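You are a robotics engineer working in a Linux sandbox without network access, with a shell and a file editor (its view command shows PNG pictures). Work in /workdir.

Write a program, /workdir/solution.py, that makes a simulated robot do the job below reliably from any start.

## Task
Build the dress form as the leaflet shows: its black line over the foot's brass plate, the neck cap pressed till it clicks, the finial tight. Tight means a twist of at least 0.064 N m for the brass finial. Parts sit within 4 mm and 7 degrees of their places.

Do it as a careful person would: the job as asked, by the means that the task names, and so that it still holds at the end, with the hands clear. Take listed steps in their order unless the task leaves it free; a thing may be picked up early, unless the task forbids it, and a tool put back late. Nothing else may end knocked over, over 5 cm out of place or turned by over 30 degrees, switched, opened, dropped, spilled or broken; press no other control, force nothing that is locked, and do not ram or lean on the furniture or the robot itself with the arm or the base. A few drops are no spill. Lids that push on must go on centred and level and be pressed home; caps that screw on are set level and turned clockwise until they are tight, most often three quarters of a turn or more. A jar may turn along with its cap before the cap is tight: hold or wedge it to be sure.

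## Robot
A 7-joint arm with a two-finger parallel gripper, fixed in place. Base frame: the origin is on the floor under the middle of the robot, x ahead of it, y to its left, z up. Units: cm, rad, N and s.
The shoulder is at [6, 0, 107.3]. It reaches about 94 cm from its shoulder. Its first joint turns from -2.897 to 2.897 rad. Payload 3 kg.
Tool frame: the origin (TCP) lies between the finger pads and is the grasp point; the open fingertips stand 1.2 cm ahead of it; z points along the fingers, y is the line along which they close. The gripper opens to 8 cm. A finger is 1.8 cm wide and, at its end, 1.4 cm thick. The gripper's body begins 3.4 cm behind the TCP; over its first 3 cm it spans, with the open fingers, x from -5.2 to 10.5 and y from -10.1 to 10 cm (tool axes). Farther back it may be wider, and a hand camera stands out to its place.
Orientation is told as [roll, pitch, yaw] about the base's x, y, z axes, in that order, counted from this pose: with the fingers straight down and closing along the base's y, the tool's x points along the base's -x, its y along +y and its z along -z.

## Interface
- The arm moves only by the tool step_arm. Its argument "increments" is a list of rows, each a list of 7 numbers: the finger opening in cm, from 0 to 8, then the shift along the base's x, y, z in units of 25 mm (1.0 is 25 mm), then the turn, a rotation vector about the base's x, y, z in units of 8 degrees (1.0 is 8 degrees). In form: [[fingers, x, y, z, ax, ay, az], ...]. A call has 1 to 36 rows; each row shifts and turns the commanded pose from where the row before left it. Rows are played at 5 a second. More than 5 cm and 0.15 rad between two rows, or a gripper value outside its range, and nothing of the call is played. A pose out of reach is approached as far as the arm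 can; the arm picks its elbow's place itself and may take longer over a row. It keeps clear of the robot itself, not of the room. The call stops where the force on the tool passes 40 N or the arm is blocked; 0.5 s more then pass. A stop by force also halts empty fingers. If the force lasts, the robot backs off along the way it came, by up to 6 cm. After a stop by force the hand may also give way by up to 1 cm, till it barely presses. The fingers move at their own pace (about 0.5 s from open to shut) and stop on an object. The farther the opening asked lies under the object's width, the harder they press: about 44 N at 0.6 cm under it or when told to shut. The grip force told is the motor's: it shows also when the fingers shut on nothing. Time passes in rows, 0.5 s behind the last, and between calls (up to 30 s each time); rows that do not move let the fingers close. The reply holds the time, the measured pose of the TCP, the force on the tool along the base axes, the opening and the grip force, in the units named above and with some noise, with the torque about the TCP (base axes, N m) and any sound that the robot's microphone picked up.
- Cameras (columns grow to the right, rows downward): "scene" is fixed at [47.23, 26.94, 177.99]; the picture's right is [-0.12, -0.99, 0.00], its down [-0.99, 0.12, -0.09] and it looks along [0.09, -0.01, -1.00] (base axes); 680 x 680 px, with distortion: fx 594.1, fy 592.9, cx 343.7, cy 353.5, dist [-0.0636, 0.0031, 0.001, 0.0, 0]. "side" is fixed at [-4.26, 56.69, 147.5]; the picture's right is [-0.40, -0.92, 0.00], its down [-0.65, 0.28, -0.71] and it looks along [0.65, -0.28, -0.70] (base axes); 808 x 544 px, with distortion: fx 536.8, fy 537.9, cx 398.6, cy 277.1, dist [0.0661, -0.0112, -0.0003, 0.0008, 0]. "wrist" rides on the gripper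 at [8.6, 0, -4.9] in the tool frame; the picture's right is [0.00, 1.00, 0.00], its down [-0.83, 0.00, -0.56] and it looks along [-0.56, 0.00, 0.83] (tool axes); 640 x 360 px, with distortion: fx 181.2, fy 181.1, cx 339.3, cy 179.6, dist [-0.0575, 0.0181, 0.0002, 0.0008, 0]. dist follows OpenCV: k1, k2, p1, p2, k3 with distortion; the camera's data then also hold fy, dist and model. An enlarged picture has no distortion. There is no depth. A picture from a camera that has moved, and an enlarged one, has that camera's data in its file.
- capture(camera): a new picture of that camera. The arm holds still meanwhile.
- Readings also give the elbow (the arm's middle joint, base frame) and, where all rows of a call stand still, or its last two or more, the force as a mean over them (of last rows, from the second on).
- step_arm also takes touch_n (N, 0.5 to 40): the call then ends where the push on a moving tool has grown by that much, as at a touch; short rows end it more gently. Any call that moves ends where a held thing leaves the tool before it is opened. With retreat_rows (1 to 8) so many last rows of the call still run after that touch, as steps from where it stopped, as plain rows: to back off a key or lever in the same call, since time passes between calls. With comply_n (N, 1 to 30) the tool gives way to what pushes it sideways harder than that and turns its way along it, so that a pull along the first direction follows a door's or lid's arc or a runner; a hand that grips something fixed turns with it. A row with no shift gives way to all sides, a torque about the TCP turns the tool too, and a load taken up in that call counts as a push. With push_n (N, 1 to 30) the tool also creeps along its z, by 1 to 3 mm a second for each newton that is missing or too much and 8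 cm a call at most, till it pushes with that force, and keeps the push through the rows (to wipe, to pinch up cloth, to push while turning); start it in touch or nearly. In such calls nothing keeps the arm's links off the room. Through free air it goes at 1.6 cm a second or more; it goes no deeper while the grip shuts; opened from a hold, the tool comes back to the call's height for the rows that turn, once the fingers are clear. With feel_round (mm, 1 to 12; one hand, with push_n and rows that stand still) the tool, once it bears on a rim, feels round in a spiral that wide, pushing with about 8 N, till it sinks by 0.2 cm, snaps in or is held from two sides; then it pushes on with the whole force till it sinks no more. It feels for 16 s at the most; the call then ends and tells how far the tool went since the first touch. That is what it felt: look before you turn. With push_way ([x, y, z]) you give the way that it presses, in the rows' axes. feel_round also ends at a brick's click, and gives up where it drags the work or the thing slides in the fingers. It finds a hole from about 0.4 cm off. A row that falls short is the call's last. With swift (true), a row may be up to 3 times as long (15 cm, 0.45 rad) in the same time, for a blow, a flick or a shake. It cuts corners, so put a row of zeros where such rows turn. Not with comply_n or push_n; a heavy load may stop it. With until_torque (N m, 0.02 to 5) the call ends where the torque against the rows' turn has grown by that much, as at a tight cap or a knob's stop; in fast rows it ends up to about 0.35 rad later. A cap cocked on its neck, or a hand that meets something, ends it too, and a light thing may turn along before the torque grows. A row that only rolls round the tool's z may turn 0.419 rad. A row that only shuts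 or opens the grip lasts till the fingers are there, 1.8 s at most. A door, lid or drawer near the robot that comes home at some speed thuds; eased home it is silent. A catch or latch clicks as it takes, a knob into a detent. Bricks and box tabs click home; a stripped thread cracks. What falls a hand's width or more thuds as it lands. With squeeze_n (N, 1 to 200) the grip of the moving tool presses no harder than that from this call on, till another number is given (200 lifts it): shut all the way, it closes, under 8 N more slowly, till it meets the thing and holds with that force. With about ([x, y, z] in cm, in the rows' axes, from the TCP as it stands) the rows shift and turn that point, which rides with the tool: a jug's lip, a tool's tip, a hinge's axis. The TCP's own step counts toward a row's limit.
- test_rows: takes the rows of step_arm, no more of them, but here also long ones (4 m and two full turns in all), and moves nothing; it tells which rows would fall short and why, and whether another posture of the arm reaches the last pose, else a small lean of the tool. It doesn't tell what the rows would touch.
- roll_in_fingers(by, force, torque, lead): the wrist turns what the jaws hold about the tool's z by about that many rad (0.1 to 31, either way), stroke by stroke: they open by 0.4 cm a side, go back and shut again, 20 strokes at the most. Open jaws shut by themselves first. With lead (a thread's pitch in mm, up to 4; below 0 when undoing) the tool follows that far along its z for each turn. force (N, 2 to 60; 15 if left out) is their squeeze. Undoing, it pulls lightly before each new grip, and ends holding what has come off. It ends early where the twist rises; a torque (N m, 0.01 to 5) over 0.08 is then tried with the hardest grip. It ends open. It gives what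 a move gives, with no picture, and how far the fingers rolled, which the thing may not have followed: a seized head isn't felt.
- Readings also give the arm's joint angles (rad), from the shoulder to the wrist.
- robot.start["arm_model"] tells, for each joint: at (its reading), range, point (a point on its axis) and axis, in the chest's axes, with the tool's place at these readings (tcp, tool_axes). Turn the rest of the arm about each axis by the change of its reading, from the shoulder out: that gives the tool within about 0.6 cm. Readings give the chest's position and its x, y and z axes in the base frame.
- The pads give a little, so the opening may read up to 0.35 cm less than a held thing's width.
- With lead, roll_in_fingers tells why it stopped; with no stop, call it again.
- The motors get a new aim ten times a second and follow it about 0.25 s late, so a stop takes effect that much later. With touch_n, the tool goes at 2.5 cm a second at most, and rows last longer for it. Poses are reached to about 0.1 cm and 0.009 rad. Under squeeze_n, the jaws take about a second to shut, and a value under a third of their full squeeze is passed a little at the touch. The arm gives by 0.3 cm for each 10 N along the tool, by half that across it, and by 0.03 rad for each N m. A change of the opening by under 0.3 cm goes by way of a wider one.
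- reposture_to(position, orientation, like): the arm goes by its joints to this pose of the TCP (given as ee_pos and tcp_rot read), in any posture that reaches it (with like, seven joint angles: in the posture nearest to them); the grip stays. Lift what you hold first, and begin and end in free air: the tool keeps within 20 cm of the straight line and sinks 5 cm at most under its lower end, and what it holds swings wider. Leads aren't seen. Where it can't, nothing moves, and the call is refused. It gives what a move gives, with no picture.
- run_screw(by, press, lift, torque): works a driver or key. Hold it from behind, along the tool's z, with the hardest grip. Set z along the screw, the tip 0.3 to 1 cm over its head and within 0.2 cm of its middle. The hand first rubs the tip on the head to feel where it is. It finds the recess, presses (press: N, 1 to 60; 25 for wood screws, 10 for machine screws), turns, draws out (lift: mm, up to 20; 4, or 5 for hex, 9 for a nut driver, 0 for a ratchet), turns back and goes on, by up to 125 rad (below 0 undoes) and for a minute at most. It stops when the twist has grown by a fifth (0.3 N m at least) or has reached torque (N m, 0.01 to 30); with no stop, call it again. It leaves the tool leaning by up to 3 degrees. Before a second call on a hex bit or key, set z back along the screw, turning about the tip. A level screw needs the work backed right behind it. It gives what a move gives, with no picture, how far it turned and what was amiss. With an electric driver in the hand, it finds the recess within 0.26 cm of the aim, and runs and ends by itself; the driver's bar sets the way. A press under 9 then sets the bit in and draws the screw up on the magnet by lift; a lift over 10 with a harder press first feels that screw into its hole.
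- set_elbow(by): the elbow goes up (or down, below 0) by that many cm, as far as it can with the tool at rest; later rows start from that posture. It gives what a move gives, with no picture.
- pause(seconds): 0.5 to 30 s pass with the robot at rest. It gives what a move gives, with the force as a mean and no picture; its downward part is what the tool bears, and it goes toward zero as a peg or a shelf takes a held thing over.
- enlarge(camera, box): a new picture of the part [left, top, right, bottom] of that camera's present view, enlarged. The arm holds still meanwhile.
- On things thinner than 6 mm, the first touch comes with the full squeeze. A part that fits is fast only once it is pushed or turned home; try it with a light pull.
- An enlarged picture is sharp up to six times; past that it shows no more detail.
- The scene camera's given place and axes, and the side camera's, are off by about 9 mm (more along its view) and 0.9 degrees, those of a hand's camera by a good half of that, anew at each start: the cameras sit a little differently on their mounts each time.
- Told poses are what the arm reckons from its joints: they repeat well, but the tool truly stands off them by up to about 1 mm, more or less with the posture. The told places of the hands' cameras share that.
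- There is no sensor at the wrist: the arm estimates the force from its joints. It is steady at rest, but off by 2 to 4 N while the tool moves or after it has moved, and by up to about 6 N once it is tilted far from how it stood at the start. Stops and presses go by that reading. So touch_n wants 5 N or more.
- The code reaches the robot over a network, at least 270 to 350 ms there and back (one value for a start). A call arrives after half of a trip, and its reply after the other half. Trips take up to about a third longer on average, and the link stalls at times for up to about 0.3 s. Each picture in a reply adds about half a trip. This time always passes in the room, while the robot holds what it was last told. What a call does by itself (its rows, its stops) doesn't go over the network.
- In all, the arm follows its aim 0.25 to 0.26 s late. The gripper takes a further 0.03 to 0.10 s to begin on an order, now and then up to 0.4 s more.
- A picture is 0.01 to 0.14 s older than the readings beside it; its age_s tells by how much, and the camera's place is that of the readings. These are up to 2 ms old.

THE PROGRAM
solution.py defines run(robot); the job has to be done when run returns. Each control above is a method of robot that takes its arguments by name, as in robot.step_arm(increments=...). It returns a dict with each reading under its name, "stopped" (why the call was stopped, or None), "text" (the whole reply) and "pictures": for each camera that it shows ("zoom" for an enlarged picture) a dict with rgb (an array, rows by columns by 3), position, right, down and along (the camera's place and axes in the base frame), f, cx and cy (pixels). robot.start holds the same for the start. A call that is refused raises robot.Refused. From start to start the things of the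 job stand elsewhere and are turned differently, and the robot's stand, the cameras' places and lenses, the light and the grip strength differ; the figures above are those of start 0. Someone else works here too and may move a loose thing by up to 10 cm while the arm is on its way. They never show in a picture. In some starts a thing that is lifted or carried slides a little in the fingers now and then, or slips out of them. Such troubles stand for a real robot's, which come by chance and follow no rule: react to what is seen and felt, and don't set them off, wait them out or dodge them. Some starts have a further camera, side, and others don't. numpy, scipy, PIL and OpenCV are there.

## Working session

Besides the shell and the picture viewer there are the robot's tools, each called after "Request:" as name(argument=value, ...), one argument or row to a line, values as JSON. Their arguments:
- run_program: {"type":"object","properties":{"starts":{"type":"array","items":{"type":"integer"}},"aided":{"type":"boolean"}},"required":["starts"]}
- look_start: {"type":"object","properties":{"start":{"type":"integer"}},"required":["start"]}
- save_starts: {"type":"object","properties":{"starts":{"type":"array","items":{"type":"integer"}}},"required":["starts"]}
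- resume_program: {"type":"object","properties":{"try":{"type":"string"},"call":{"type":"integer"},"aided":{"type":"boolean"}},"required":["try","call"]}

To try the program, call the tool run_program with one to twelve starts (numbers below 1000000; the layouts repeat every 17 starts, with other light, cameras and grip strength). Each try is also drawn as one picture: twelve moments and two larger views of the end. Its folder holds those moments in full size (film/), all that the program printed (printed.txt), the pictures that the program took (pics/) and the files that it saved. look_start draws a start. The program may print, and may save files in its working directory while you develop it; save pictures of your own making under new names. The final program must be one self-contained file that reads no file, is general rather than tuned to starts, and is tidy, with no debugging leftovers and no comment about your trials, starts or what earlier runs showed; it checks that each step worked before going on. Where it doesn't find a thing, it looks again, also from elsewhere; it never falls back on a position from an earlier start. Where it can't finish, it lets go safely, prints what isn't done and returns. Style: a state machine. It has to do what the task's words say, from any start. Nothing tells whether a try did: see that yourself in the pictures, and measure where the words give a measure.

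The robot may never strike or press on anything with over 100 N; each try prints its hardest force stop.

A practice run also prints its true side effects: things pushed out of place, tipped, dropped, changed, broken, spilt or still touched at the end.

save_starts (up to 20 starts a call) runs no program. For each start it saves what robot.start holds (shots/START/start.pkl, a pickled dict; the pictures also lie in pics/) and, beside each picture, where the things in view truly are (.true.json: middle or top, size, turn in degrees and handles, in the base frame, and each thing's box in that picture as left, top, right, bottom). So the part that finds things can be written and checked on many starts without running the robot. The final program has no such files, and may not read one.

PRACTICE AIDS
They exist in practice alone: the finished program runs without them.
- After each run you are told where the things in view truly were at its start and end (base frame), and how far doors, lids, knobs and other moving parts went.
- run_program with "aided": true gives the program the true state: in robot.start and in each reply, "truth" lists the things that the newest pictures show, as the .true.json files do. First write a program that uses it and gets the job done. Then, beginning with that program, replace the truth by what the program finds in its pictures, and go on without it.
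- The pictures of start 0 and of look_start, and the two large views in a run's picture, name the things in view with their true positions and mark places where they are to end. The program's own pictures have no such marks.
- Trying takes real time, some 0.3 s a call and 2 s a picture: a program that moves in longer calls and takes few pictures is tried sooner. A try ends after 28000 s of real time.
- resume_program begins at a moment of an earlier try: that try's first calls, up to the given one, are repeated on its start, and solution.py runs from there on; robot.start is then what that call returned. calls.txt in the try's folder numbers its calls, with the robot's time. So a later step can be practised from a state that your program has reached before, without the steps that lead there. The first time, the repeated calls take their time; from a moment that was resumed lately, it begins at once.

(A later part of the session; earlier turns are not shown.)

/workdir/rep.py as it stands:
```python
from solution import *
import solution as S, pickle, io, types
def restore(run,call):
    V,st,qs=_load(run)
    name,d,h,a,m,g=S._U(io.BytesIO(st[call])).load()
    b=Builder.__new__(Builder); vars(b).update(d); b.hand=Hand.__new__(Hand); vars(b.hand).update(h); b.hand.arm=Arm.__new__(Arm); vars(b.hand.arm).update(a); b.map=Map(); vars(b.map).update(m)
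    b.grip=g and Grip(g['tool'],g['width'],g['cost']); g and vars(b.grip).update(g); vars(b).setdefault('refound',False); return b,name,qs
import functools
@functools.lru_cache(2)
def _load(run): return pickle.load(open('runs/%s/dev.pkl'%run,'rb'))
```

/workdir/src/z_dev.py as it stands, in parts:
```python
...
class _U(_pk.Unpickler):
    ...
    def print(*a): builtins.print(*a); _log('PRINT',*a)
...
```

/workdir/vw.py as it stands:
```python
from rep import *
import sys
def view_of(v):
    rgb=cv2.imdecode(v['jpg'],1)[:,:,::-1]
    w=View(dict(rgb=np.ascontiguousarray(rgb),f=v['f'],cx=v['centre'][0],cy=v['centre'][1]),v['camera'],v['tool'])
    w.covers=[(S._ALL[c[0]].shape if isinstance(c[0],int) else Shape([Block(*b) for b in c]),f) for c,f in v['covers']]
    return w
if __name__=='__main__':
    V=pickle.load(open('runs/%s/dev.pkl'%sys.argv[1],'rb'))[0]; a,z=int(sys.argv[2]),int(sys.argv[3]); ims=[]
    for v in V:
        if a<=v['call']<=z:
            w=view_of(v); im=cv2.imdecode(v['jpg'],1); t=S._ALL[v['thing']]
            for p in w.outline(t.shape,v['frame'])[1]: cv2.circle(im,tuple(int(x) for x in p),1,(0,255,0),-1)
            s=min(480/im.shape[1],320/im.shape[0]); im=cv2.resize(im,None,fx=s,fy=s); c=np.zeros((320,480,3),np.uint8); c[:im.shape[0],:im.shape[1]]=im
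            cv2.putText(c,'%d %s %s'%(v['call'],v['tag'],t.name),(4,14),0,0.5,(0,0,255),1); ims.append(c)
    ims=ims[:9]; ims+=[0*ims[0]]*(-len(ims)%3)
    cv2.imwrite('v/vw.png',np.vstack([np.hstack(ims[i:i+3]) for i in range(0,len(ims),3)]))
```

Request:
run_program(
  starts=[524,525,526,527,528,529,530,531,532,533,534,535],
)

```text
start 524: the program ran to its end; ended at 906 s after 389 calls; force stops 0; side effects: none; picture: runs/036_start524/film.png
truly, at the start (base frame, cm): dress form foot middle [59.6, 41.0, 75.2], turned -112.0 degrees; pin cushion middle [34.0, 45.9, 75.7], turned -154.0 degrees; turned post middle [43.8, 52.0, 79.6], turned -39.0 degrees; oval plate middle [48.5, 33.2, 75.4], turned -34.0 degrees; hip section middle [64.2, 9.2, 78.1], turned -143.0 degrees; waist section middle [37.8, 75.1, 78.1], turned -30.0 degrees; bust section middle [69.5, 30.3, 77.9], turned 137.0 degrees; shoulder section middle [44.8, 64.4, 78.1], turned -144.0 degrees; neck cap middle [77.5, 10.4, 75.9], turned -77.0 degrees; brass finial middle [49.8, 22.5, 75.4], turned 31.0 degrees
truly, at the end (base frame, cm): dress form foot middle [59.6, 41.0, 75.2], turned -112.0 degrees; pin cushion middle [59.6, 41.0, 77.3], turned 79.0 degrees; turned post middle [59.6, 41.0, 79.5], turned -111.0 degrees; oval plate middle [59.5, 40.9, 84.0], turned -111.0 degrees; hip section middle [59.7, 40.9, 86.9], turned -113.0 degrees; waist section middle [59.6, 40.9, 91.6], turned -112.0 degrees; bust section middle [59.2, 41.1, 96.0], turned -111.0 degrees; shoulder section middle [59.5, 41.0, 100.4], turned -111.0 degrees; neck cap middle [59.6, 41.0, 104.2], turned 140.0 degrees; brass finial middle [59.6, 41.0, 105.8], turned -95.0 degrees
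post, grasp: the fingers did not shut on it rightly
The dress form is built.
real 1141 s, clock 906, calls 389

start 525: the program ran to its end; ended at 932 s after 417 calls; force stops 0; side effects: none; picture: runs/036_start525/film.png
truly, at the start (base frame, cm): dress form foot middle [45.2, 36.4, 75.2], turned -127.0 degrees; pin cushion middle [37.9, 25.6, 74.9], turned 42.0 degrees; turned post middle [36.9, 51.9, 79.6], turned -47.0 degrees; oval plate middle [16.7, 62.2, 76.2], turned 46.0 degrees; hip section middle [63.0, 2.9, 78.0], turned -114.0 degrees; waist section middle [25.5, 43.9, 78.1], turned -121.0 degrees; bust section middle [70.9, 31.5, 77.9], turned 170.0 degrees; shoulder section middle [30.9, 63.7, 78.1], turned -12.0 degrees; neck cap middle [57.1, 42.0, 75.1], turned 40.0 degrees; brass finial middle [43.0, 21.2, 75.4], turned 177.0 degrees; dress form parts board middle [68.5, 20.6, 74.4], turned -44.0 degrees
truly, at the end (base frame, cm): dress form foot middle [45.2, 36.4, 75.2], turned -127.0 degrees; pin cushion middle [45.1, 36.5, 77.3], turned 4.0 degrees; turned post middle [45.2, 36.4, 79.5], turned -126.0 degrees; oval plate middle [45.1, 36.4, 84.0], turned 53.0 degrees; hip section middle [45.3, 36.3, 86.9], turned -127.0 degrees; waist section middle [45.2, 36.4, 91.6], turned -130.0 degrees; bust section middle [44.8, 36.8, 96.0], turned -129.0 degrees; shoulder section middle [45.0, 36.6, 100.4], turned -127.0 degrees; neck cap middle [45.1, 36.5, 104.2], turned -56.0 degrees; brass finial middle [45.1, 36.5, 105.8], turned 170.0 degrees
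The dress form is built.
real 1187 s, clock 931, calls 417

start 526: the program ran to its end; ended at 1199 s after 544 calls; force stops 0; side effects: none; picture: runs/036_start526/film.png
truly, at the start (base frame, cm): dress form foot middle [58.4, 26.2, 75.2], turned 73.0 degrees; pin cushion middle [33.1, 39.3, 75.7], turned -164.0 degrees; turned post middle [47.2, 41.5, 79.6], turned -45.0 degrees; oval plate middle [54.7, 40.5, 76.2], turned 53.0 degrees; hip section middle [84.6, 7.9, 78.2], turned -132.0 degrees; waist section middle [33.6, 54.2, 78.1], turned -77.0 degrees; bust section middle [50.5, 14.5, 77.1], turned -63.0 degrees; shoulder section middle [50.0, 61.1, 77.9], turned 13.0 degrees; neck cap middle [75.4, -4.9, 75.9], turned -59.0 degrees; brass finial middle [59.1, -1.3, 75.1], turned -48.0 degrees; dress form parts board middle [78.9, 8.3, 74.4], turned -45.0 degrees
truly, at the end (base frame, cm): dress form foot middle [58.4, 26.2, 75.2], turned 73.0 degrees; pin cushion middle [58.4, 26.2, 77.3], turned -87.0 degrees; turned post middle [58.4, 26.2, 79.5], turned -110.0 degrees; oval plate middle [58.4, 26.1, 84.0], turned 71.0 degrees; hip section middle [58.3, 26.2, 86.9], turned 70.0 degrees; waist section middle [58.4, 26.2, 91.6], turned 71.0 degrees; bust section middle [58.9, 26.0, 96.0], turned 73.0 degrees; shoulder section middle [58.6, 26.1, 100.4], turned 75.0 degrees; neck cap middle [58.5, 26.1, 104.0], turned -13.0 degrees; brass finial middle [58.5, 26.1, 105.7], turned -38.0 degrees
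hip section, grasp: the arm was stopped: stopped in row 6: the held thing left the tool; the commanded pose is now the measured one
hip section, carry: the arm was stopped: stopped in row 10: the held thing left the tool; the commanded pose is now the measured one
shoulder section, carry: the arm was stopped: stopped in row 16: the held thing left the tool; the commanded pose is now the measured one
The dress form is built.
real 1402 s, clock 1199, calls 544

start 527: the program ran to its end; ended at 945 s after 488 calls; force stops 0; side effects: none; picture: runs/036_start527/film.png
truly, at the start (base frame, cm): dress form foot middle [60.0, 36.6, 75.2], turned 71.0 degrees; pin cushion middle [53.7, 52.5, 75.7], turned -72.0 degrees; turned post middle [47.0, 48.9, 79.6], turned -45.0 degrees; oval plate middle [39.0, 61.2, 76.2], turned -147.0 degrees; hip section middle [82.1, 8.5, 78.2], turned -114.0 degrees; waist section middle [27.3, 41.8, 77.3], turned 155.0 degrees; bust section middle [71.5, 25.2, 77.9], turned 110.0 degrees; shoulder section middle [51.1, 68.6, 77.8], turned -102.0 degrees; neck cap middle [58.0, 10.2, 75.1], turned 83.0 degrees; brass finial middle [90.9, 21.5, 76.2], turned -8.0 degrees; dress form parts board middle [41.4, 54.6, 75.2], turned -45.0 degrees
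truly, at the end (base frame, cm): dress form foot middle [60.0, 36.6, 75.2], turned 71.0 degrees; pin cushion middle [59.9, 36.7, 77.3], turned 104.0 degrees; turned post middle [60.0, 36.6, 79.5], turned -108.0 degrees; oval plate middle [59.9, 36.6, 84.0], turned -108.0 degrees; hip section middle [59.7, 36.6, 86.9], turned 72.0 degrees; waist section middle [59.9, 36.6, 91.6], turned 72.0 degrees; bust section middle [60.3, 36.5, 96.0], turned 72.0 degrees; shoulder section middle [49.5, 49.2, 78.2], turned -71.0 degrees; neck cap middle [58.0, 10.2, 75.1], turned 83.0 degrees; brass finial middle [90.9, 21.5, 76.2], turned -8.0 degrees
shoulder section, carry: the arm was stopped: stopped in row 20: the held thing left the tool; the commanded pose is now the measured one
shoulder section, inspect: it is not where it was thought to be
shoulder section, inspect: it is not where it was thought to be
shoulder section, inspect: it is not where it was thought to be
shoulder section, inspect: it is not where it was thought to be
shoulder section, inspect: it is not where it was thought to be
Not done: the shoulder section, the neck cap, the finial, the check of the black line over the brass plate
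real 1064 s, clock 944, calls 488

start 528: the program ran to its end; ended at 928 s after 420 calls; force stops 0; side effects: none; picture: runs/036_start528/film.png
truly, at the start (base frame, cm): dress form foot middle [60.1, 48.0, 75.2], turned -105.0 degrees; pin cushion middle [48.6, 36.5, 74.9], turned -23.0 degrees; turned post middle [43.6, 59.2, 79.6], turned -45.0 degrees; oval plate middle [18.9, 66.8, 76.2], turned 10.0 degrees; hip section middle [87.5, 26.1, 78.2], turned 5.0 degrees; waist section middle [49.0, 64.1, 78.1], turned -134.0 degrees; bust section middle [78.5, 16.2, 77.9], turned 130.0 degrees; shoulder section middle [34.9, 77.0, 78.1], turned -67.0 degrees; neck cap middle [59.2, 16.5, 75.1], turned -81.0 degrees; brass finial middle [76.4, 37.5, 76.2], turned 161.0 degrees
truly, at the end (base frame, cm): dress form foot middle [60.1, 48.0, 75.2], turned -105.0 degrees; pin cushion middle [60.0, 48.0, 77.3], turned -24.0 degrees; turned post middle [60.1, 48.0, 79.5], turned -105.0 degrees; oval plate middle [60.0, 48.0, 84.0], turned 77.0 degrees; hip section middle [60.2, 47.9, 86.9], turned -106.0 degrees; waist section middle [60.1, 48.0, 91.6], turned -104.0 degrees; bust section middle [59.7, 48.1, 96.0], turned -102.0 degrees; shoulder section middle [59.9, 48.1, 100.4], turned -104.0 degrees; neck cap middle [60.0, 48.0, 104.0], turned 11.0 degrees; brass finial middle [60.0, 48.0, 105.7], turned -168.0 degrees
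The dress form is built.
real 1122 s, clock 928, calls 420

start 529: the program ran to its end; ended at 1067 s after 491 calls; force stops 0; side effects: none; picture: runs/036_start529/film.png
truly, at the start (base frame, cm): dress form foot middle [49.6, 27.8, 75.2], turned 24.0 degrees; pin cushion middle [39.9, 19.6, 74.9], turned -115.0 degrees; turned post middle [36.2, 38.0, 79.6], turned -41.0 degrees; oval plate middle [25.2, 57.0, 76.2], turned -79.0 degrees; hip section middle [85.4, 2.9, 78.1], turned 175.0 degrees; waist section middle [27.7, 24.8, 78.0], turned 5.0 degrees; bust section middle [72.8, -4.6, 77.9], turned 152.0 degrees; shoulder section middle [42.1, 47.5, 78.1], turned -54.0 degrees; neck cap middle [55.8, 16.4, 75.9], turned -118.0 degrees; brass finial middle [66.1, 22.0, 76.2], turned -19.0 degrees; dress form parts board middle [65.7, 6.3, 74.4], turned -50.0 degrees
truly, at the end (base frame, cm): dress form foot middle [49.6, 27.8, 75.2], turned 24.0 degrees; pin cushion middle [49.7, 27.7, 77.3], turned 105.0 degrees; turned post middle [49.6, 27.8, 79.5], turned 24.0 degrees; oval plate middle [49.6, 27.8, 84.0], turned -155.0 degrees; hip section middle [49.6, 28.0, 86.9], turned 24.0 degrees; waist section middle [49.6, 27.9, 91.6], turned 24.0 degrees; bust section middle [49.9, 27.5, 96.0], turned 24.0 degrees; shoulder section middle [49.7, 27.7, 100.4], turned 25.0 degrees; neck cap middle [49.7, 27.8, 104.2], turned -74.0 degrees; brass finial middle [49.7, 27.8, 105.8], turned -53.0 degrees
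The dress form is built.
real 1295 s, clock 1067, calls 491

start 530: the program ran to its end; ended at 1235 s after 622 calls; force stops 0; side effects: none; picture: runs/036_start530/film.png
truly, at the start (base frame, cm): dress form foot middle [52.2, 20.2, 75.2], turned -42.0 degrees; pin cushion middle [47.7, 39.9, 75.7], turned -115.0 degrees; turned post middle [40.1, 34.4, 79.6], turned -45.0 degrees; oval plate middle [15.7, 42.7, 76.2], turned -56.0 degrees; hip section middle [83.2, -0.1, 78.2], turned 37.0 degrees; waist section middle [29.3, 40.1, 78.1], turned 2.0 degrees; bust section middle [72.0, 8.5, 77.9], turned 40.0 degrees; shoulder section middle [33.3, 59.0, 78.1], turned -94.0 degrees; neck cap middle [56.9, 10.7, 75.6], turned -108.0 degrees; brass finial middle [58.2, -10.7, 75.4], turned 176.0 degrees; dress form parts board middle [34.4, 40.1, 75.2], turned -45.0 degrees; dress form parts board middle [71.2, 3.3, 74.4], turned -45.0 degrees; dress form leaflet middle [72.2, 39.7, 87.3], turned -43.0 degrees
truly, at the end (base frame, cm): dress form foot middle [52.2, 20.2, 75.2], turned -42.0 degrees; pin cushion middle [52.3, 20.3, 77.3], turned -171.0 degrees; turned post middle [52.2, 20.2, 79.5], turned -41.0 degrees; oval plate middle [52.3, 20.2, 84.0], turned 138.0 degrees; hip section middle [52.4, 20.4, 86.9], turned -42.0 degrees; waist section middle [52.3, 20.2, 91.6], turned -41.0 degrees; bust section middle [52.0, 19.9, 96.0], turned -41.0 degrees; shoulder section middle [52.2, 20.1, 100.4], turned -40.0 degrees; neck cap middle [52.3, 20.2, 104.0], turned -93.0 degrees; brass finial middle [52.3, 20.2, 105.7], turned -172.0 degrees
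waist section, carry: the arm was stopped while it set its elbow
bust section, carry: the arm was stopped: stopped in row 8: the held thing left the tool; the commanded pose is now the measured one
The dress form is built.
real 1450 s, clock 1235, calls 622

start 531: the program ran to its end; ended at 1042 s after 463 calls; force stops 0; side effects: none; picture: runs/036_start531/film.png
truly, at the start (base frame, cm): dress form foot middle [30.2, 52.9, 75.2], turned -65.0 degrees; pin cushion middle [12.5, 56.5, 75.7], turned 152.0 degrees; turned post middle [11.9, 63.8, 79.6], turned -46.0 degrees; oval plate middle [-5.6, 54.5, 75.4], turned -51.0 degrees; hip section middle [52.4, 28.3, 78.2], turned 60.0 degrees; waist section middle [2.2, 61.2, 78.1], turned 50.0 degrees; bust section middle [47.7, 16.0, 77.9], turned 178.0 degrees; shoulder section middle [15.8, 83.7, 77.8], turned 178.0 degrees; neck cap middle [58.9, 47.1, 75.1], turned -14.0 degrees; brass finial middle [26.0, 38.6, 75.4], turned 167.0 degrees; dress form parts board middle [46.0, 29.8, 74.4], turned -46.0 degrees; dress form leaflet middle [43.6, 69.1, 87.3], turned -45.0 degrees
truly, at the end (base frame, cm): dress form foot middle [30.2, 52.9, 75.2], turned -65.0 degrees; pin cushion middle [30.3, 53.0, 77.3], turned 103.0 degrees; turned post middle [30.2, 53.0, 79.5], turned -64.0 degrees; oval plate middle [30.2, 53.0, 84.0], turned -62.0 degrees; hip section middle [30.4, 53.0, 86.9], turned -64.0 degrees; waist section middle [30.3, 53.0, 91.6], turned -63.0 degrees; bust section middle [29.9, 52.7, 96.0], turned -63.0 degrees; shoulder section middle [30.2, 52.8, 100.4], turned -64.0 degrees; neck cap middle [30.3, 52.9, 104.0], turned -78.0 degrees; brass finial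 middle [30.3, 52.9, 105.7], turned 163.0 degrees
shoulder section, seat: it did not go onto its seat
The dress form is built.
real 1319 s, clock 1041, calls 463

start 532: the program ran to its end; ended at 958 s after 428 calls; force stops 0; side effects: none; picture: runs/036_start532/film.png
truly, at the start (base frame, cm): dress form foot middle [51.1, 41.1, 75.2], turned 160.0 degrees; pin cushion middle [42.6, 26.7, 74.9], turned 156.0 degrees; turned post middle [33.0, 48.6, 79.6], turned -45.0 degrees; oval plate middle [25.3, 31.7, 75.9], turned 129.0 degrees; hip section middle [82.9, 20.0, 78.1], turned 2.0 degrees; waist section middle [7.2, 52.9, 78.0], turned 63.0 degrees; bust section middle [55.7, 17.8, 77.9], turned 161.0 degrees; shoulder section middle [35.4, 64.9, 78.1], turned 145.0 degrees; neck cap middle [58.4, -3.9, 75.1], turned 64.0 degrees; brass finial middle [35.5, 23.8, 75.4], turned -73.0 degrees; dress form parts board middle [63.5, 16.4, 74.4], turned -40.0 degrees
truly, at the end (base frame, cm): dress form foot middle [51.1, 41.1, 75.2], turned 160.0 degrees; pin cushion middle [51.0, 41.1, 77.3], turned 3.0 degrees; turned post middle [51.1, 41.1, 79.5], turned 159.0 degrees; oval plate middle [51.1, 41.0, 84.0], turned 158.0 degrees; hip section middle [51.1, 40.9, 86.9], turned 156.0 degrees; waist section middle [51.1, 41.0, 91.6], turned 159.0 degrees; bust section middle [51.3, 41.4, 96.0], turned 161.0 degrees; shoulder section middle [51.2, 41.1, 100.4], turned 161.0 degrees; neck cap middle [51.2, 41.0, 104.0], turned 47.0 degrees; brass finial middle [51.2, 41.0, 105.7], turned -45.0 degrees
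The dress form is built.
real 1140 s, clock 958, calls 428

start 533: the program ran to its end; ended at 990 s after 455 calls; force stops 0; side effects: none; picture: runs/036_start533/film.png
truly, at the start (base frame, cm): dress form foot middle [58.5, 36.3, 75.2], turned 59.0 degrees; pin cushion middle [40.7, 59.7, 75.7], turned 1.0 degrees; turned post middle [43.6, 45.0, 79.6], turned -45.0 degrees; oval plate middle [34.7, 34.0, 76.2], turned 165.0 degrees; hip section middle [58.5, 5.8, 77.8], turned -36.0 degrees; waist section middle [48.5, 52.9, 78.1], turned 56.0 degrees; bust section middle [45.4, 19.8, 77.1], turned 11.0 degrees; shoulder section middle [42.2, 70.6, 77.7], turned -43.0 degrees; neck cap middle [84.8, 4.1, 75.9], turned 155.0 degrees; brass finial middle [74.8, 31.9, 76.2], turned -123.0 degrees; dress form parts board middle [74.9, 13.6, 74.4], turned -47.0 degrees
truly, at the end (base frame, cm): dress form foot middle [58.5, 36.3, 75.2], turned 59.0 degrees; pin cushion middle [58.4, 36.3, 77.3], turned 75.0 degrees; turned post middle [58.4, 36.3, 79.5], turned -122.0 degrees; oval plate middle [58.5, 36.2, 84.0], turned -121.0 degrees; hip section middle [58.3, 36.3, 86.9], turned 58.0 degrees; waist section middle [58.4, 36.2, 91.6], turned 56.0 degrees; bust section middle [58.8, 36.0, 96.0], turned 57.0 degrees; shoulder section middle [58.6, 36.1, 100.4], turned 60.0 degrees; neck cap middle [58.5, 36.2, 104.0], turned 53.0 degrees; brass finial middle [58.5, 36.2, 105.7], turned -94.0 degrees
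neck cap, grasp: it is no longer where it was measured
neck cap, inspect: it is not where it was thought to be
The dress form is built.
real 1170 s, clock 990, calls 455

start 534: the program ran to its end; ended at 971 s after 421 calls; force stops 0; side effects: none; picture: runs/036_start534/film.png
truly, at the start (base frame, cm): dress form foot middle [63.1, 30.3, 75.2], turned 158.0 degrees; pin cushion middle [37.5, 24.9, 74.9], turned 14.0 degrees; turned post middle [47.2, 41.5, 79.6], turned -45.0 degrees; oval plate middle [23.8, 49.6, 76.2], turned 28.0 degrees; hip section middle [82.7, 17.9, 78.2], turned -3.0 degrees; waist section middle [55.8, 43.7, 78.1], turned 139.0 degrees; bust section middle [79.0, 1.3, 77.9], turned -70.0 degrees; shoulder section middle [34.4, 41.3, 78.1], turned -168.0 degrees; neck cap middle [56.0, 15.3, 75.1], turned -58.0 degrees; brass finial middle [66.8, 1.8, 76.2], turned -135.0 degrees; dress form parts board middle [41.5, 47.2, 75.2], turned -45.0 degrees
truly, at the end (base frame, cm): dress form foot middle [63.1, 30.3, 75.2], turned 158.0 degrees; pin cushion middle [63.1, 30.3, 77.3], turned -54.0 degrees; turned post middle [63.1, 30.3, 79.5], turned -21.0 degrees; oval plate middle [63.1, 30.3, 84.0], turned 158.0 degrees; hip section middle [63.0, 30.1, 86.9], turned 158.0 degrees; waist section middle [63.1, 30.2, 91.6], turned 158.0 degrees; bust section middle [63.3, 30.6, 96.0], turned 158.0 degrees; shoulder section middle [63.2, 30.3, 100.4], turned 158.0 degrees; neck cap middle [63.2, 30.2, 104.0], turned -111.0 degrees; brass finial middle [63.2, 30.2, 105.7], turned 158.0 degrees
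The dress form is built.
real 1219 s, clock 971, calls 421

start 535: the program ran to its end; ended at 1046 s after 468 calls; force stops 0; side effects: none; picture: runs/036_start535/film.png
truly, at the start (base frame, cm): dress form foot middle [41.2, 40.7, 75.2], turned -36.0 degrees; pin cushion middle [27.6, 60.7, 75.7], turned -102.0 degrees; turned post middle [36.6, 59.2, 79.6], turned -45.0 degrees; oval plate middle [10.9, 63.4, 76.2], turned 174.0 degrees; hip section middle [81.8, 18.8, 78.0], turned -123.0 degrees; waist section middle [22.2, 70.0, 78.1], turned 83.0 degrees; bust section middle [61.3, 24.4, 77.9], turned 83.0 degrees; shoulder section middle [43.9, 67.5, 78.1], turned 131.0 degrees; neck cap middle [55.3, 52.5, 75.1], turned 39.0 degrees; brass finial middle [70.5, 40.0, 76.2], turned -1.0 degrees; dress form parts board middle [30.9, 64.8, 75.2], turned -45.0 degrees
truly, at the end (base frame, cm): dress form foot middle [41.2, 40.8, 75.2], turned -36.0 degrees; pin cushion middle [41.2, 40.8, 77.3], turned 177.0 degrees; turned post middle [41.2, 40.7, 79.5], turned 145.0 degrees; oval plate middle [41.2, 40.7, 84.0], turned -35.0 degrees; hip section middle [41.3, 40.9, 86.9], turned -34.0 degrees; waist section middle [41.3, 40.7, 91.6], turned -37.0 degrees; bust section middle [41.0, 40.4, 96.0], turned -35.0 degrees; shoulder section middle [41.2, 40.6, 100.4], turned -34.0 degrees; neck cap middle [41.2, 40.7, 104.0], turned -111.0 degrees; brass finial middle [41.2, 40.7, 105.7], turned -126.0 degrees
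neck cap, grasp: it is no longer where it was measured
neck cap, inspect: it is not where it was thought to be
The dress form is built.
real 1289 s, clock 1046, calls 468
```

```bash
cd /workdir && n=$(grep -n "left the tool" runs/036_start527/log.txt | tail -1 | cut -d: -f1); sed -n "$((n-4)),\$p" runs/036_start527/log.txt | cut -c1-130 | grep -v "CHOOSE\|RECOVER" | sed 's/ j3.*//; s/shoulder section/sh/; s/cpu.*//' | head -90; ls runs/036_start527
```

```text
     #248 step_arm {'squeeze_n': 40} [51.46, 68.72, 80.01] F [-2.5, 0.2, 3.3] open 2.73 
== #249 t=476 real 562 CARRY sh 
   in_hand 0.76 shift [-0.06 -0.   -0.04] turn [ 0.01  0.02 -0.19] 
     #251 step_arm {} [53.93, 50.43, 101.06] F [-2.8, -0.4, 2.9] open 0.0 heard: thud | stopped in row 20: the held thing left the
PRINT sh, carry: the arm was stopped: stopped in row 20: the held thing left the tool; the commanded pose is now the
== #253 t=485 real 570 INSPECT bust section 
   recognise bust section 0.76 [0.76] moved [ 0.03 -0.03  0.01]  
   rightway 1.41 
   recognise bust section 0.74 [0.73 0.75] moved [-0.   -0.01  0.03]  
   rightway 2.80 
== #258 t=493 real 578 SEEK sh 
   located sh [50.69 53.09 75.86] tilt 80 
== #272 t=508 real 612 INSPECT sh 
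   recognise sh 0.39 [0.39] moved [ 1.5  -2.49  0.51]  
   recognise sh 0.35 [0.37 0.34] moved [ 0.26 -0.87  2.3 ]  
PRINT sh, inspect: it is not where it was thought to be
== #288 t=565 real 652 SEEK sh 
   located sh
== #295 t=568 real 664 INSPECT sh 
   recognise sh 0.25 [0.25] moved [3.43 0.14 3.26]  
   recognise sh 0.18 [0.24 0.12] moved [ 0.62 -2.93  3.5 ]  
PRINT sh, inspect: it is not where it was thought to be
== #304 t=599 real 691 SEEK sh 
   located sh
== #318 t=615 real 730 INSPECT sh 
   recognise sh 0.28 [0.28] moved [-1.17  1.58 -0.01]  
   recognise sh 0.23 [0.28 0.17] moved [-0.02 -0.07  0.23]  
   find_form 0.81 
PRINT sh, inspect: it is not where it was thought to be
== #333 t=659 real 758 SEEK sh 
   located sh
== #342 t=666 real 771 INSPECT sh 
   recognise sh 0.23 [0.23] moved [ 2.45 -3.62  2.38]  
   recognise sh 0.20 [0.25 0.16] moved [ 2.16 -2.89  3.33]  
PRINT sh, inspect: it is not where it was thought to be
== #350 t=696 real 795 SEEK sh 
   located sh
== #358 t=703 real 809 INSPECT sh 
   recognise sh 0.26 [0.26] moved [ 0.74 -0.91  0.2 ]  
   recognise sh 0.24 [0.3  0.19] moved [ 0.21 -0.17  0.05]  
   find_form 0.76 
PRINT sh, inspect: it is not where it was thought to be
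== #369 t=733 real 831 SEEK sh 
   located sh
== #377 t=737 real 844 SEEK sh 
   located sh
== #386 t=752 real 860 SEEK sh 
   located sh
== #396 t=770 real 879 SEEK sh 
   located sh
== #414 t=798 real 916 SEEK sh 
   located sh
== #427 t=831 real 940 SEEK sh 
   located sh
== #440 t=849 real 971 SEEK sh 
   located sh
== #451 t=876 real 992 SEEK sh 
   located sh
== #458 t=886 real 1007 SEEK sh 
   located sh
== #467 t=900 real 1024 SEEK sh 
   located sh
== #476 t=916 real 1042 SEEK sh 
   located sh
== #487 t=934 real 1060 SEEK sh 
== #487 t=934 real 1060 GIVE_UP sh 
PRINT Not done: the sh, the neck cap, the finial, the check of the black line over the brass plate
== #487 t=934 real 1060 FINISH sh 
calls.txt
dev.pkl
film
film.png
log.txt
overview_20.jpg
overview_272.jpg
overview_295.jpg
overview_318.jpg
overview_342.jpg
overview_358.jpg
overview_377.jpg
overview_386.jpg
overview_396.jpg
overview_414.jpg
overview_427.jpg
overview_440.jpg
overview_451.jpg
overview_458.jpg
overview_467.jpg
overview_476.jpg
overview_487.jpg
pics
printed.txt
solution.py
```

```bash
cd /workdir && sed -n 1,220p src/e_find.py; sed -n 286,302p src/h_states.py
```

```text
# ---------------------------------------------------------------- finding things

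CONVINCING, PLAUSIBLE = 0.68, 0.45


def edge_field(view, middle, half, zoom):
    """The edges in a square of the picture, resized: complex numbers of their strength and doubled direction."""
    shrunk = cv2.GaussianBlur(view.tones, (0, 0), 0.4 / zoom) if zoom < 0.7 else view.tones
    matrix = np.hstack([zoom * np.eye(2), (half - zoom * middle)[:, None]])
    tones = cv2.warpAffine(shrunk, matrix, (2 * half + 1, 2 * half + 1), borderMode=cv2.BORDER_REPLICATE)
    slopes = (cv2.Sobel(tones, cv2.CV_32F, 1, 0) + 1j * cv2.Sobel(tones, cv2.CV_32F, 0, 1)) / 8
    doubled = (slopes ** 2).sum(axis=-1)
    size, angle = np.sqrt(np.abs(doubled)), np.angle(doubled) / 2
    rows, columns = np.indices(size.shape, np.float32)
    beside = [cv2.remap(size, columns + k * np.cos(angle), rows + k * np.sin(angle), cv2.INTER_LINEAR) for k in (-1, 1, -3, 3)]
    sharp = np.maximum(size - np.minimum(*beside[2:]), 0) * (size >= np.maximum(*beside[:2]))
    field = doubled / (size ** 2 + 1e-12) * sharp ** 2 / (sharp ** 2 + View.FAINT ** 2)
    return cv2.GaussianBlur(np.dstack([field.real, field.imag]).astype(np.float32), (0, 0), 1.3) * 3.2


def slide(shape, frames, view, reach):
    """Shifts each pose level, by up to reach, to where its outline best meets the picture's edges.

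    Gives the scores and the shifted poses, the best first.
    """
    middles = [apply(frame, shape.middle) for frame in frames]
    centre = np.mean(middles, axis=0)
    zoom = min((20 + 4 * shape.radius) / (shape.radius * view.scale(centre)), 1.0)
    steps = int(reach * view.scale(centre) * zoom) + 1
    half = int(1.5 * shape.radius * view.scale(centre) * zoom) + steps + 4
    field = edge_field(view, view.project(centre), half, zoom)
    windows = np.lib.stride_tricks.sliding_window_view(field, (2 * steps + 1,) * 2, (0, 1))
    result = []
    for frame, middle in zip(frames, middles):
        _, pixels, across, _ = view.outline(shape, frame, 3 / zoom)
        at = np.clip(np.round((pixels - view.project(centre)) * zoom).astype(int) + half - steps, 0, len(windows) - 1)
        doubled = np.float32([across[:, 0] ** 2 - across[:, 1] ** 2, 2 * across[:, 0] * across[:, 1]]).T
        scores = np.tensordot(doubled, windows[at[:, 1], at[:, 0]], 2) / (len(at) + 10)
        row, column = np.unravel_index(scores.argmax(), scores.shape)
        place = view.ground(view.project(middle) + (np.array([column, row]) - steps) / zoom, middle[2])
        result.append((scores.max(), shifted(frame, place - middle)))
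    return sorted(result, key=lambda item: -item[0])


def leanings(thing, frame):
    """The pose leant to all sides, as on the edge of a board."""
    middle = apply(frame, thing.shape.middle)
    angles = np.array((10, 21) if thing.shape.radius > 2 else (14, 28)) * DEG
    return [twisted(frame, np.r_[0, 0, 0, angle * heading(way)], middle) for angle in angles for way in np.arange(8) * np.pi / 4]


def settle_on(thing, frames, views, reach):
    """The best fit that grows from these guesses, with its support."""
    best = [frame for _, frame in slide(thing.shape, frames, views[0], reach)[:3]]
    leant = slide(thing.shape, [lean for frame in best[:2] for lean in leanings(thing, frame)], views[0], 0.8)
    fits = [fit(thing.shape, frame, views, [0.5, 0.5, 0.5, 0.1, 0.1, 0.2], 0.3) for frame in best + [f for _, f in leant[:3]]]
    return max(((support(thing.shape, frame, views).mean(), frame) for frame in fits), key=lambda item: item[0])


class Overview:
    """Enlarged pictures of one camera, joined into a view straight down on the table around middle."""
    PER_CM, COARSE = 14, 0.5

    def __init__(self, pictures, middle, reach, camera):
        size, eye = 2 * self.PER_CM * reach, camera[:3, 3]
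        down = pose(eye, np.column_stack([-EY, -EX, -EZ]))
        f = self.PER_CM * (eye[2] - TABLE)
        cx, cy = size / 2 - self.PER_CM * (middle - eye) @ down[:3, :2]
        rays = camera[:3, :3].T @ down[:3, :3] @ np.linalg.inv([[f, 0, cx], [0, f, cy], [0, 0, 1]])
        total = np.zeros((size, size, 4), np.float32)
        for picture in pictures:
            rows, columns = picture["rgb"].shape[:2]
            weight = np.outer(np.hanning(rows), np.hanning(columns)).astype(np.float32)[..., None]
            lens = np.array([[picture["f"], 0, picture["cx"]], [0, picture["f"], picture["cy"]], [0, 0, 1]])
            total += cv2.warpPerspective(np.dstack([picture["rgb"] * weight, weight]), lens @ rays, (size, size),
                                         flags=cv2.INTER_LINEAR | cv2.WARP_INVERSE_MAP)
        rgb = (total[..., :3] / np.maximum(total[..., 3:], 1e-12)).astype(np.uint8)
        self.view = View({"rgb": rgb, "f": f, "cx": cx, "cy": cy}, down)
        half = int(size * self.COARSE / 2)
        self.field = cv2.split(edge_field(self.view, np.full(2, size / 2), half, self.COARSE))
        tones = cv2.resize(self.view.tones, self.field[0].shape, interpolation=cv2.INTER_AREA)
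        inner = tones[half // 3:-half // 3:4, half // 3:-half // 3:4].reshape(-1, 3)
        wood = (inner[:, 2] > 0.25) & (inner[:, 1] < 0.5)
        self.table = np.median(inner[wood] if wood.any() else inner, axis=0)
        self.tones = tones - self.table
        self.unclaimed, self.on_boards = np.ones_like(self.field[0]), np.zeros_like(self.field[0])

    def likeness(self, thing, tones):
        spread = np.float32([0.3, 0.07, 0.1]) + 0.15 * np.abs(thing.colour)
        return 1 / (1 + (((tones - thing.colour) / spread) ** 2).sum(axis=-1) / 2)

    def tint(self, thing, frame):
        """How well the colour where the thing would be matches the thing's."""
        points = apply(frame, thing.shape.middle + 0.8 * (thing.shape.cloud - thing.shape.middle))
        tones = self.view.sample(self.view.tones, self.view.project(points)[None])[0]
        return self.likeness(thing, np.median(tones, axis=0) - self.table)

    def paint(self, mask, shape, frame, value):
        pixels = self.view.project(apply(frame, shape.cloud)) * self.COARSE
        cv2.fillConvexPoly(mask, cv2.convexHull(pixels.astype(np.int32)), value)

    def cross_out(self, shape, frame):
        """Nothing else is sought where this shape shows."""
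        self.paint(self.unclaimed, shape, frame, 0)

    def shows(self, thing, frame):
        return settle_on(thing, [frame], [self.view], 1.0)[0] > (PLAUSIBLE + CONVINCING) / 2

    def outlined(self, thing, rot):
        """For each place, how well its edges meet the thing's outline from straight above, at the best yaw."""
        shape = HOLDER.shape if thing is POST_IN_HOLDER else thing.shape
        half = int(1.3 * shape.radius * self.PER_CM * self.COARSE) + 3
        _, pixels, across, _ = self.view.outline(shape, thing.resting(rot, self.view.eye, TABLE), 2 / self.COARSE)
        offsets, across = (pixels - self.view.centre) * self.COARSE @ [1, 1j], across @ [1, 1j]
        score = 0
        for spin in np.exp(1j * thing.yaws(rot)):
            kernel = np.zeros((2 * half + 1,) * 2, complex)
            at = np.round(offsets * spin) + half * (1 + 1j)
            np.add.at(kernel, (at.imag.astype(int), at.real.astype(int)), (across * spin) ** 2 / len(at))
            score = np.maximum(score, cv2.filter2D(self.field[0], -1, kernel.real) + cv2.filter2D(self.field[1], -1, kernel.imag))
        return score

    def spots(self, thing, orientations, count):
        """Pixels with much of the thing's colour within an outline like its own, the likeliest first."""
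        width = thing.shape.width * self.PER_CM * self.COARSE
        coloured = cv2.blur(self.likeness(thing, self.tones), (int(0.8 * width) | 1,) * 2)
        score = np.max([self.outlined(thing, rot) for rot in orientations], axis=0) * np.sqrt(coloured) * self.unclaimed
        if thing is POST_IN_HOLDER:
            score *= cv2.erode(self.on_boards, np.ones((int(width),) * 2)) + 0.2
        for _ in range(count):
            peak = cv2.minMaxLoc(score)[3]
            cv2.circle(score, peak, int(width / 2 + 1.5 * self.PER_CM * self.COARSE), 0, -1)
            yield np.array(peak) / self.COARSE

    def guesses(self, thing, orientations, count):
        """Poses of the thing in these orientations, with their scores, up to the first convincing one."""
        levels = [thing.resting(rot, (0, 0), TABLE + BOARD_TOP / 2) for rot in orientations]
        for pixel in self.spots(thing, orientations, count):
            spot = self.view.ground(pixel, TABLE + thing.shape.width / 2)
            frames = [upright([spot[0], spot[1], 0], yaw) @ level for level in levels for yaw in thing.yaws(level)]
            score, frame = settle_on(thing, frames, [self.view], 3.0)
            score *= self.tint(thing, frame) ** 0.1 * (0.85 if is_down(frame) else 1)
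            yield score, thing, frame
            if score > CONVINCING:
                return

    def locate(self, things):
        """The poses of those of the things that show, sought upright first; no two get the same place."""
        guesses, found = [], {}
        for lying, count, enough in ((False, 5, CONVINCING), (False, 14, CONVINCING), (True, 5, PLAUSIBLE)):
            for thing in things:
                if thing not in found and (thing.lying() or not lying):
                    guesses += self.guesses(thing, thing.lying() if lying else [np.eye(3)], count)
            for score, thing, frame in sorted(guesses, key=lambda guess: -guess[0]):
                pixel = np.clip(self.view.project(apply(frame, thing.shape.middle)) * self.COARSE, 0, len(self.tones) - 1)
                if score > enough and thing not in found and self.unclaimed[int(pixel[1]), int(pixel[0])]:
                    found[thing] = frame
                    self.cross_out(thing.shape, frame)
        return found

    def boards(self):
        frames = []
        for pixel in self.spots(BOARDS[0], [np.eye(3)], 6):
            guesses = [upright(self.view.ground(pixel, TABLE), yaw) for yaw in BOARDS[0].yaws(np.eye(3))]
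            frame = slide(BOARDS[0].shape, guesses, self.view, 3.0)[0][1]
            frame = fit(BOARDS[0].shape, frame, [self.view], [2, 2, 0.01, 0.001, 0.001, 0.1], 0.6)
            if support(BOARDS[0].shape, frame, [self.view], 0.2)[0] > 0.4:
                self.paint(self.on_boards, BOARDS[0].shape, frame, 1)
                frames.append(frame)
            if len(frames) == len(BOARDS):
                break
        return dict(zip(BOARDS, frames))

    def leaflet(self):
        """The leaflet covers what is white and near print; it faces the robot, more or less."""
        span = int(7 * self.PER_CM * self.COARSE)
        white = (self.tones[..., 0] > -0.25) & (self.tones[..., 2] < -0.2)
        ink = np.hypot(*self.field) * (cv2.blur(np.float32(white), (span // 2,) * 2) > 0.5)
        printed = cv2.blur(np.float32(white), (span // 4,) * 2) * np.minimum(cv2.blur(ink, (span, span)) / 0.14, 1) ** 2
        printed = np.pad(printed[1:-1, 1:-1], 1)
        peak = cv2.minMaxLoc(cv2.blur(ink * printed, (5 * span,) * 2, borderType=cv2.BORDER_CONSTANT))[3]
        spot = self.view.ground(np.array(peak) / self.COARSE, TABLE + 12)
        face = np.array([(x, 0, z) for x in np.arange(-25, 26, 2.5) for z in np.arange(-18.75, 19, 2.5)])
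        weights = np.where(LEAFLET.shape.solids[0].contains(face, -0.01), 1.0, -1.0)
        shifts = np.array([(x, y, 0) for x in range(-20, 21, 2) for y in range(-20, 21, 2)])
        guesses = []
        for yaw in azimuth_of(spot) + np.arange(-135, -44, 3) * DEG:
            frame = LEAFLET.resting(turn(yaw * EZ) @ LEAFLET_LEAN, spot, TABLE)
            scores = self.view.sample(printed, self.view.project(apply(frame, face) + shifts[:, None]) * self.COARSE) @ weights
            guesses.append((scores.max(), shifted(frame, shifts[scores.argmax()])))
        frames = [frame for _, frame in sorted(guesses, key=lambda guess: -guess[0])[:10]]
        frame = slide(LEAFLET.shape, frames, self.view, 5)[0][1]
        frame = fit(LEAFLET.shape, frame, [self.view], [1, 1, 1, 0.02, 0.02, 0.02], 0.6)
        return {LEAFLET: frame} if support(LEAFLET.shape, frame, [self.view], 0.3)[0] > 0.6 else {}


def line_shows(thing, frame, view):
    """From 1 where a section's black line shows where this pose puts it, to -1 where it should and does not."""
    heights = np.linspace(0.3, thing.line[-1, 2] - 0.3, 16)
    points = apply(frame, np.column_stack([0 * heights, np.interp(heights, thing.line[:, 2], thing.line[:, 1]), heights]))
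    facing = unit(view.eye - points) @ -frame[:3, 1] > 0.2
    shown = facing & view.shows(view.project(points)) & ~view.hidden(points, thing.shape, frame)
    if shown.sum() < 4:
        return 0.0
    across = points[shown, None] + np.linspace(-0.6, 0.6, 25)[:, None] * frame[:3, 0]
    profile = np.median(view.sample(view.tones, view.project(across))[..., 0], axis=0)
    darkness = min(profile[:6].max(), profile[-6:].max()) - np.convolve(profile, np.ones(3) / 3, "same")[8:17].min()
    return np.clip((darkness - 0.27) / 0.15, -1, 1)


def rightway(thing, frame, views):
    """A section's pose, or the same turned front to back, as its black line tells; and how clearly it tells."""
    other = twisted(frame, np.r_[0, 0, 0, np.pi * frame[:3, 2]], apply(frame, (thing.shape.low + thing.shape.high) / 2))
    frames = [frame, fit(thing.shape, other, views, [0.5, 0.5, 0.3, 0.05, 0.05, 0.1], 0.3)]
    merits = [sum(line_shows(thing, f, view) for view in views) + 3 * support(thing.shape, f, views).mean() for f in frames]
    return frames[int(np.argmax(merits))], abs(merits[0] - merits[1])


            register.update(overview.leaflet())
            boards = overview.boards()
            register.update(boards if len(boards) >= sum(board in self.map for board in BOARDS) else {})
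        missing = [thing for thing in [FOOT, *PARTS] if thing not in self.map]
        ruled_out = [(self.part, frame) for frame in self.false_finds]
        for thing, frame in [*self.map.places(FOOT, HOLDER, *BOARDS).items(), *ruled_out]:
            frame = self.map.as_seen(frame) if from_scene else frame
            if from_scene and thing in PARTS and thing not in [self.part, *self.built] and not overview.shows(thing, frame):
                missing.append(thing)
            else:
                overview.cross_out(thing.shape, frame)
        with_holder = HOLDER not in self.map and self.searches <= 3
        found = overview.locate([POST_IN_HOLDER if thing is POST and with_holder else thing
                                 for thing in missing if from_scene or thing is self.part])
        if POST_IN_HOLDER in found:
            found[POST] = found.pop(POST_IN_HOLDER)
        if POST in found and not self.haunts[POST]:
```

```bash
cd /workdir && python vw.py 036_start527 273 304 && python - <<'E'
import cv2,numpy as np
a=cv2.imread('v/vw.png'); o=[cv2.imread('runs/036_start527/overview_%d.jpg'%k) for k in (272,295,342)]
print([x.shape for x in o])
o[0]=o[0][700:1300,450:1050]
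cv2.imwrite('v/vw.png',np.vstack([a,np.hstack([cv2.resize(x,(480,480)) for x in o])]))
E
```

```text
[(1792, 1792, 3), (840, 840, 3), (840, 840, 3)]
```

View /workdir/v/vw.png

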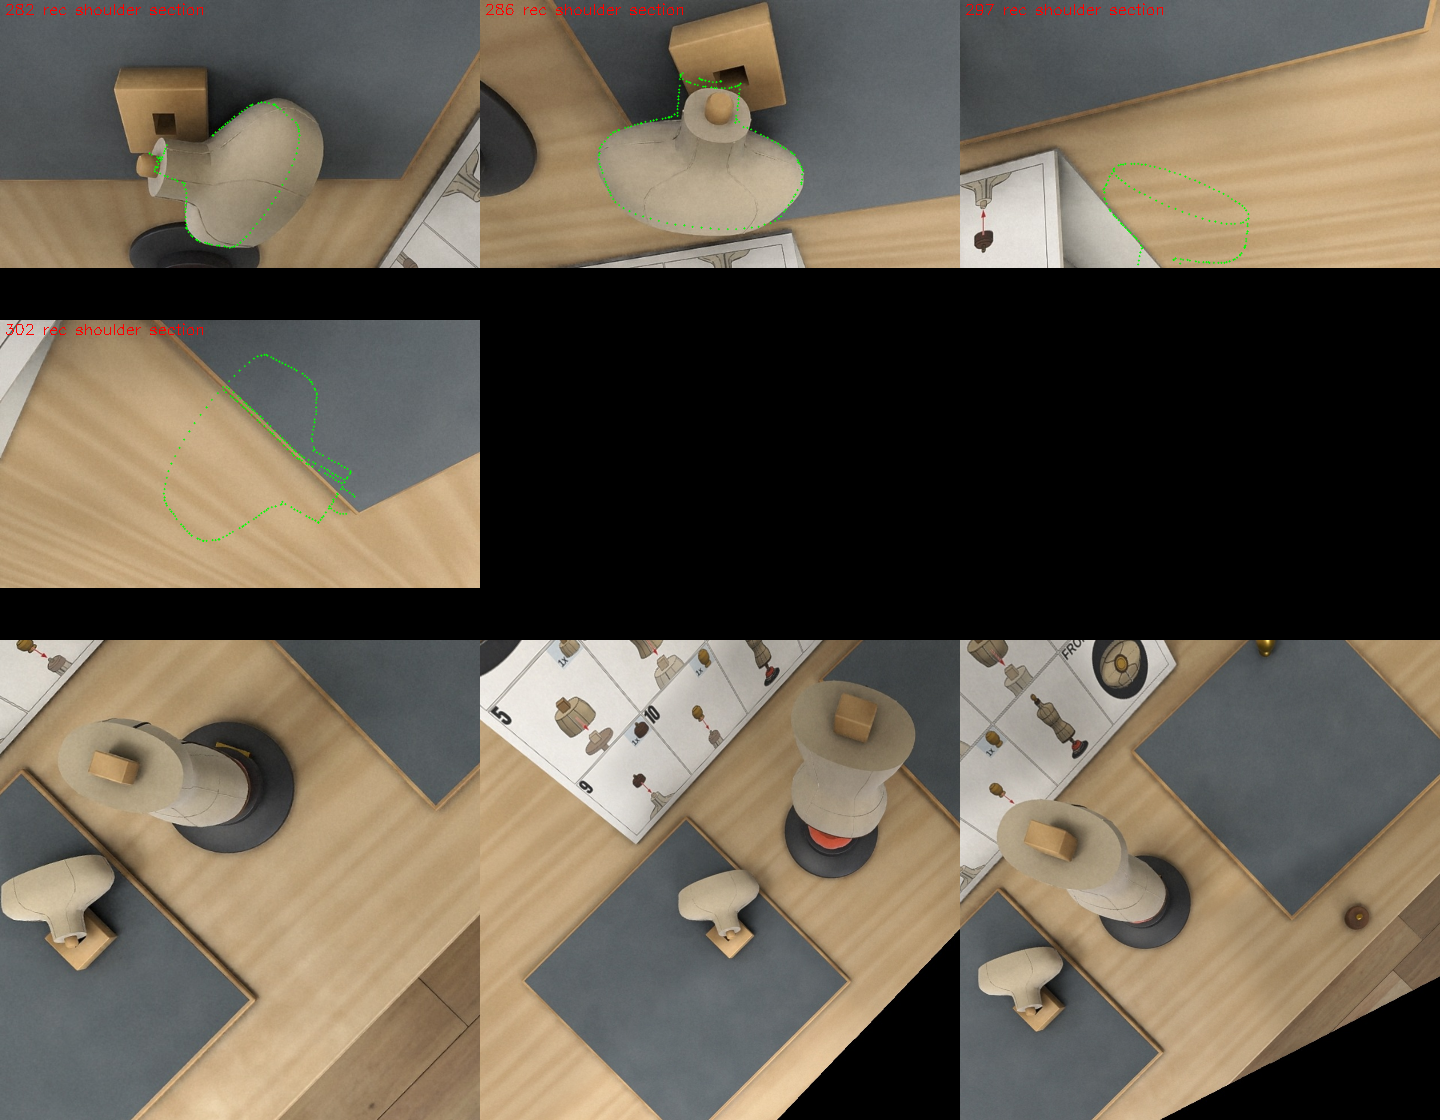

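```bash
cd /workdir && sed -n 52,96p src/c_parts.py; grep -n "SHOULDER = " -A8 src/c_parts.py
```

```text
WHITE, SLATE, IRON = (0.25, -0.2, -0.42), (-0.42, -0.3, -0.56), (-0.64, -0.22, -0.47)
RED, WALNUT, LINEN, BRASS = (-0.25, 0.77, 0.41), (-0.45, 0.14, 0.02), (0.08, -0.1, -0.155), (-0.5, 0.13, 0.98)


class Thing:
    """A kind of thing on the table.

    colour is told against the table's; turns is how often the shape repeats in a full turn, 0 if it is round;
    seat is its height over the foot's underside in the finished form.
    """

    def __init__(self, name, shape, colour, turns, seat=0.0):
        self.name, self.shape, self.colour = name, shape, np.float32(colour)
        self.turns, self.seat = turns, seat
        self.line = np.concatenate([front_line(s) for s in shape.solids if s.skin is not None]) if colour is LINEN else None

    def yaws(self, rot):
        """Yaws that cover all the ways in which the thing can look in this orientation."""
        turns = self.turns if rot[2, 2] > 0.99 else 1
        return np.arange(0, 2 * np.pi / turns - 1e-6, min(1.2 / self.shape.radius, 15 * DEG)) if turns else np.zeros(1)

    def resting(self, rot, spot, height):
        """The pose with this orientation whose middle is over the spot and whose lowest point is at that height."""
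        low = ((self.shape.cloud - self.shape.middle) @ rot[2]).min()
        return pose(np.array([spot[0], spot[1], height - low]) - rot @ self.shape.middle, rot)

    def lying(self):
        """The orientations, other than upright, in which the thing can rest."""
        if self not in PARTS or self is CUSHION:
            return []
        if self is POST:
            return [turn(tilt * DEG * EX) @ turn(roll * DEG * EZ) for tilt in (90, 65, 45) for roll in (0, 90)]
        count = np.arange(600) + 0.5
        ups = np.array([np.sin(b) * heading(a) + np.cos(b) * EZ for a, b in zip(2.39996 * count, np.arccos(1 - count / 300))])
        if not self.turns:
            ups = np.array([np.sin(b) * EX + np.cos(b) * EZ for b in np.linspace(0, np.pi, 61)])
        heights = -(ups @ (self.shape.cloud - self.shape.cloud.mean(axis=0)).T).min(axis=1)
        lowest = np.where(ups @ ups.T > np.cos(20 * DEG), heights, np.inf).min(axis=1)
        ups = ups[(heights <= lowest) & (ups[:, 2] < 0.85) & ((ups[:, 1] >= 0) | (self.turns != 2))]
        return [turn(unit(np.cross(up, EZ) + 1e-9 * EY) * np.arccos(up[2])) for up in ups]

    def propped(self):
        """Orientations halfway to lying, as against another thing."""
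        return [turn(45 * DEG * heading(way * DEG)) for way in range(0, 360 // (self.turns or 8), 45)] if self in PARTS else []

114:SHOULDER = Thing("shoulder section", section_shape(
115-    [SHOULDER_BODY, NECK], [Loft([(5.79, 0.49), (6.39, 0.49), (6.575, 0.38)], sharp=(0,))]), LINEN, 1, 23.12)
116-CAP = Thing("neck cap", Shape(
117-    [Loft([(0, 1.385), (0.57, 1.44), (1.06, 1.44), (1.41, 1.2)]), Loft([(1.41, 0.29), (2.12, 0.29), (2.3, 0.19)], sharp=(0,))]),
118-    WALNUT, 0, 28.9)
119-FINIAL = Thing("finial", Shape(
120-    [Loft([(0, 0.77), (0.1, 0.775), (0.5, 0.575), (0.72, 0.85), (1.21, 1.09), (1.98, 1.135), (2.58, 0.79)])]),
121-    BRASS, 0, 30.3)
122-PARTS = [CUSHION, POST, PLATE, HIP, WAIST, BUST, SHOULDER, CAP, FINIAL]
```

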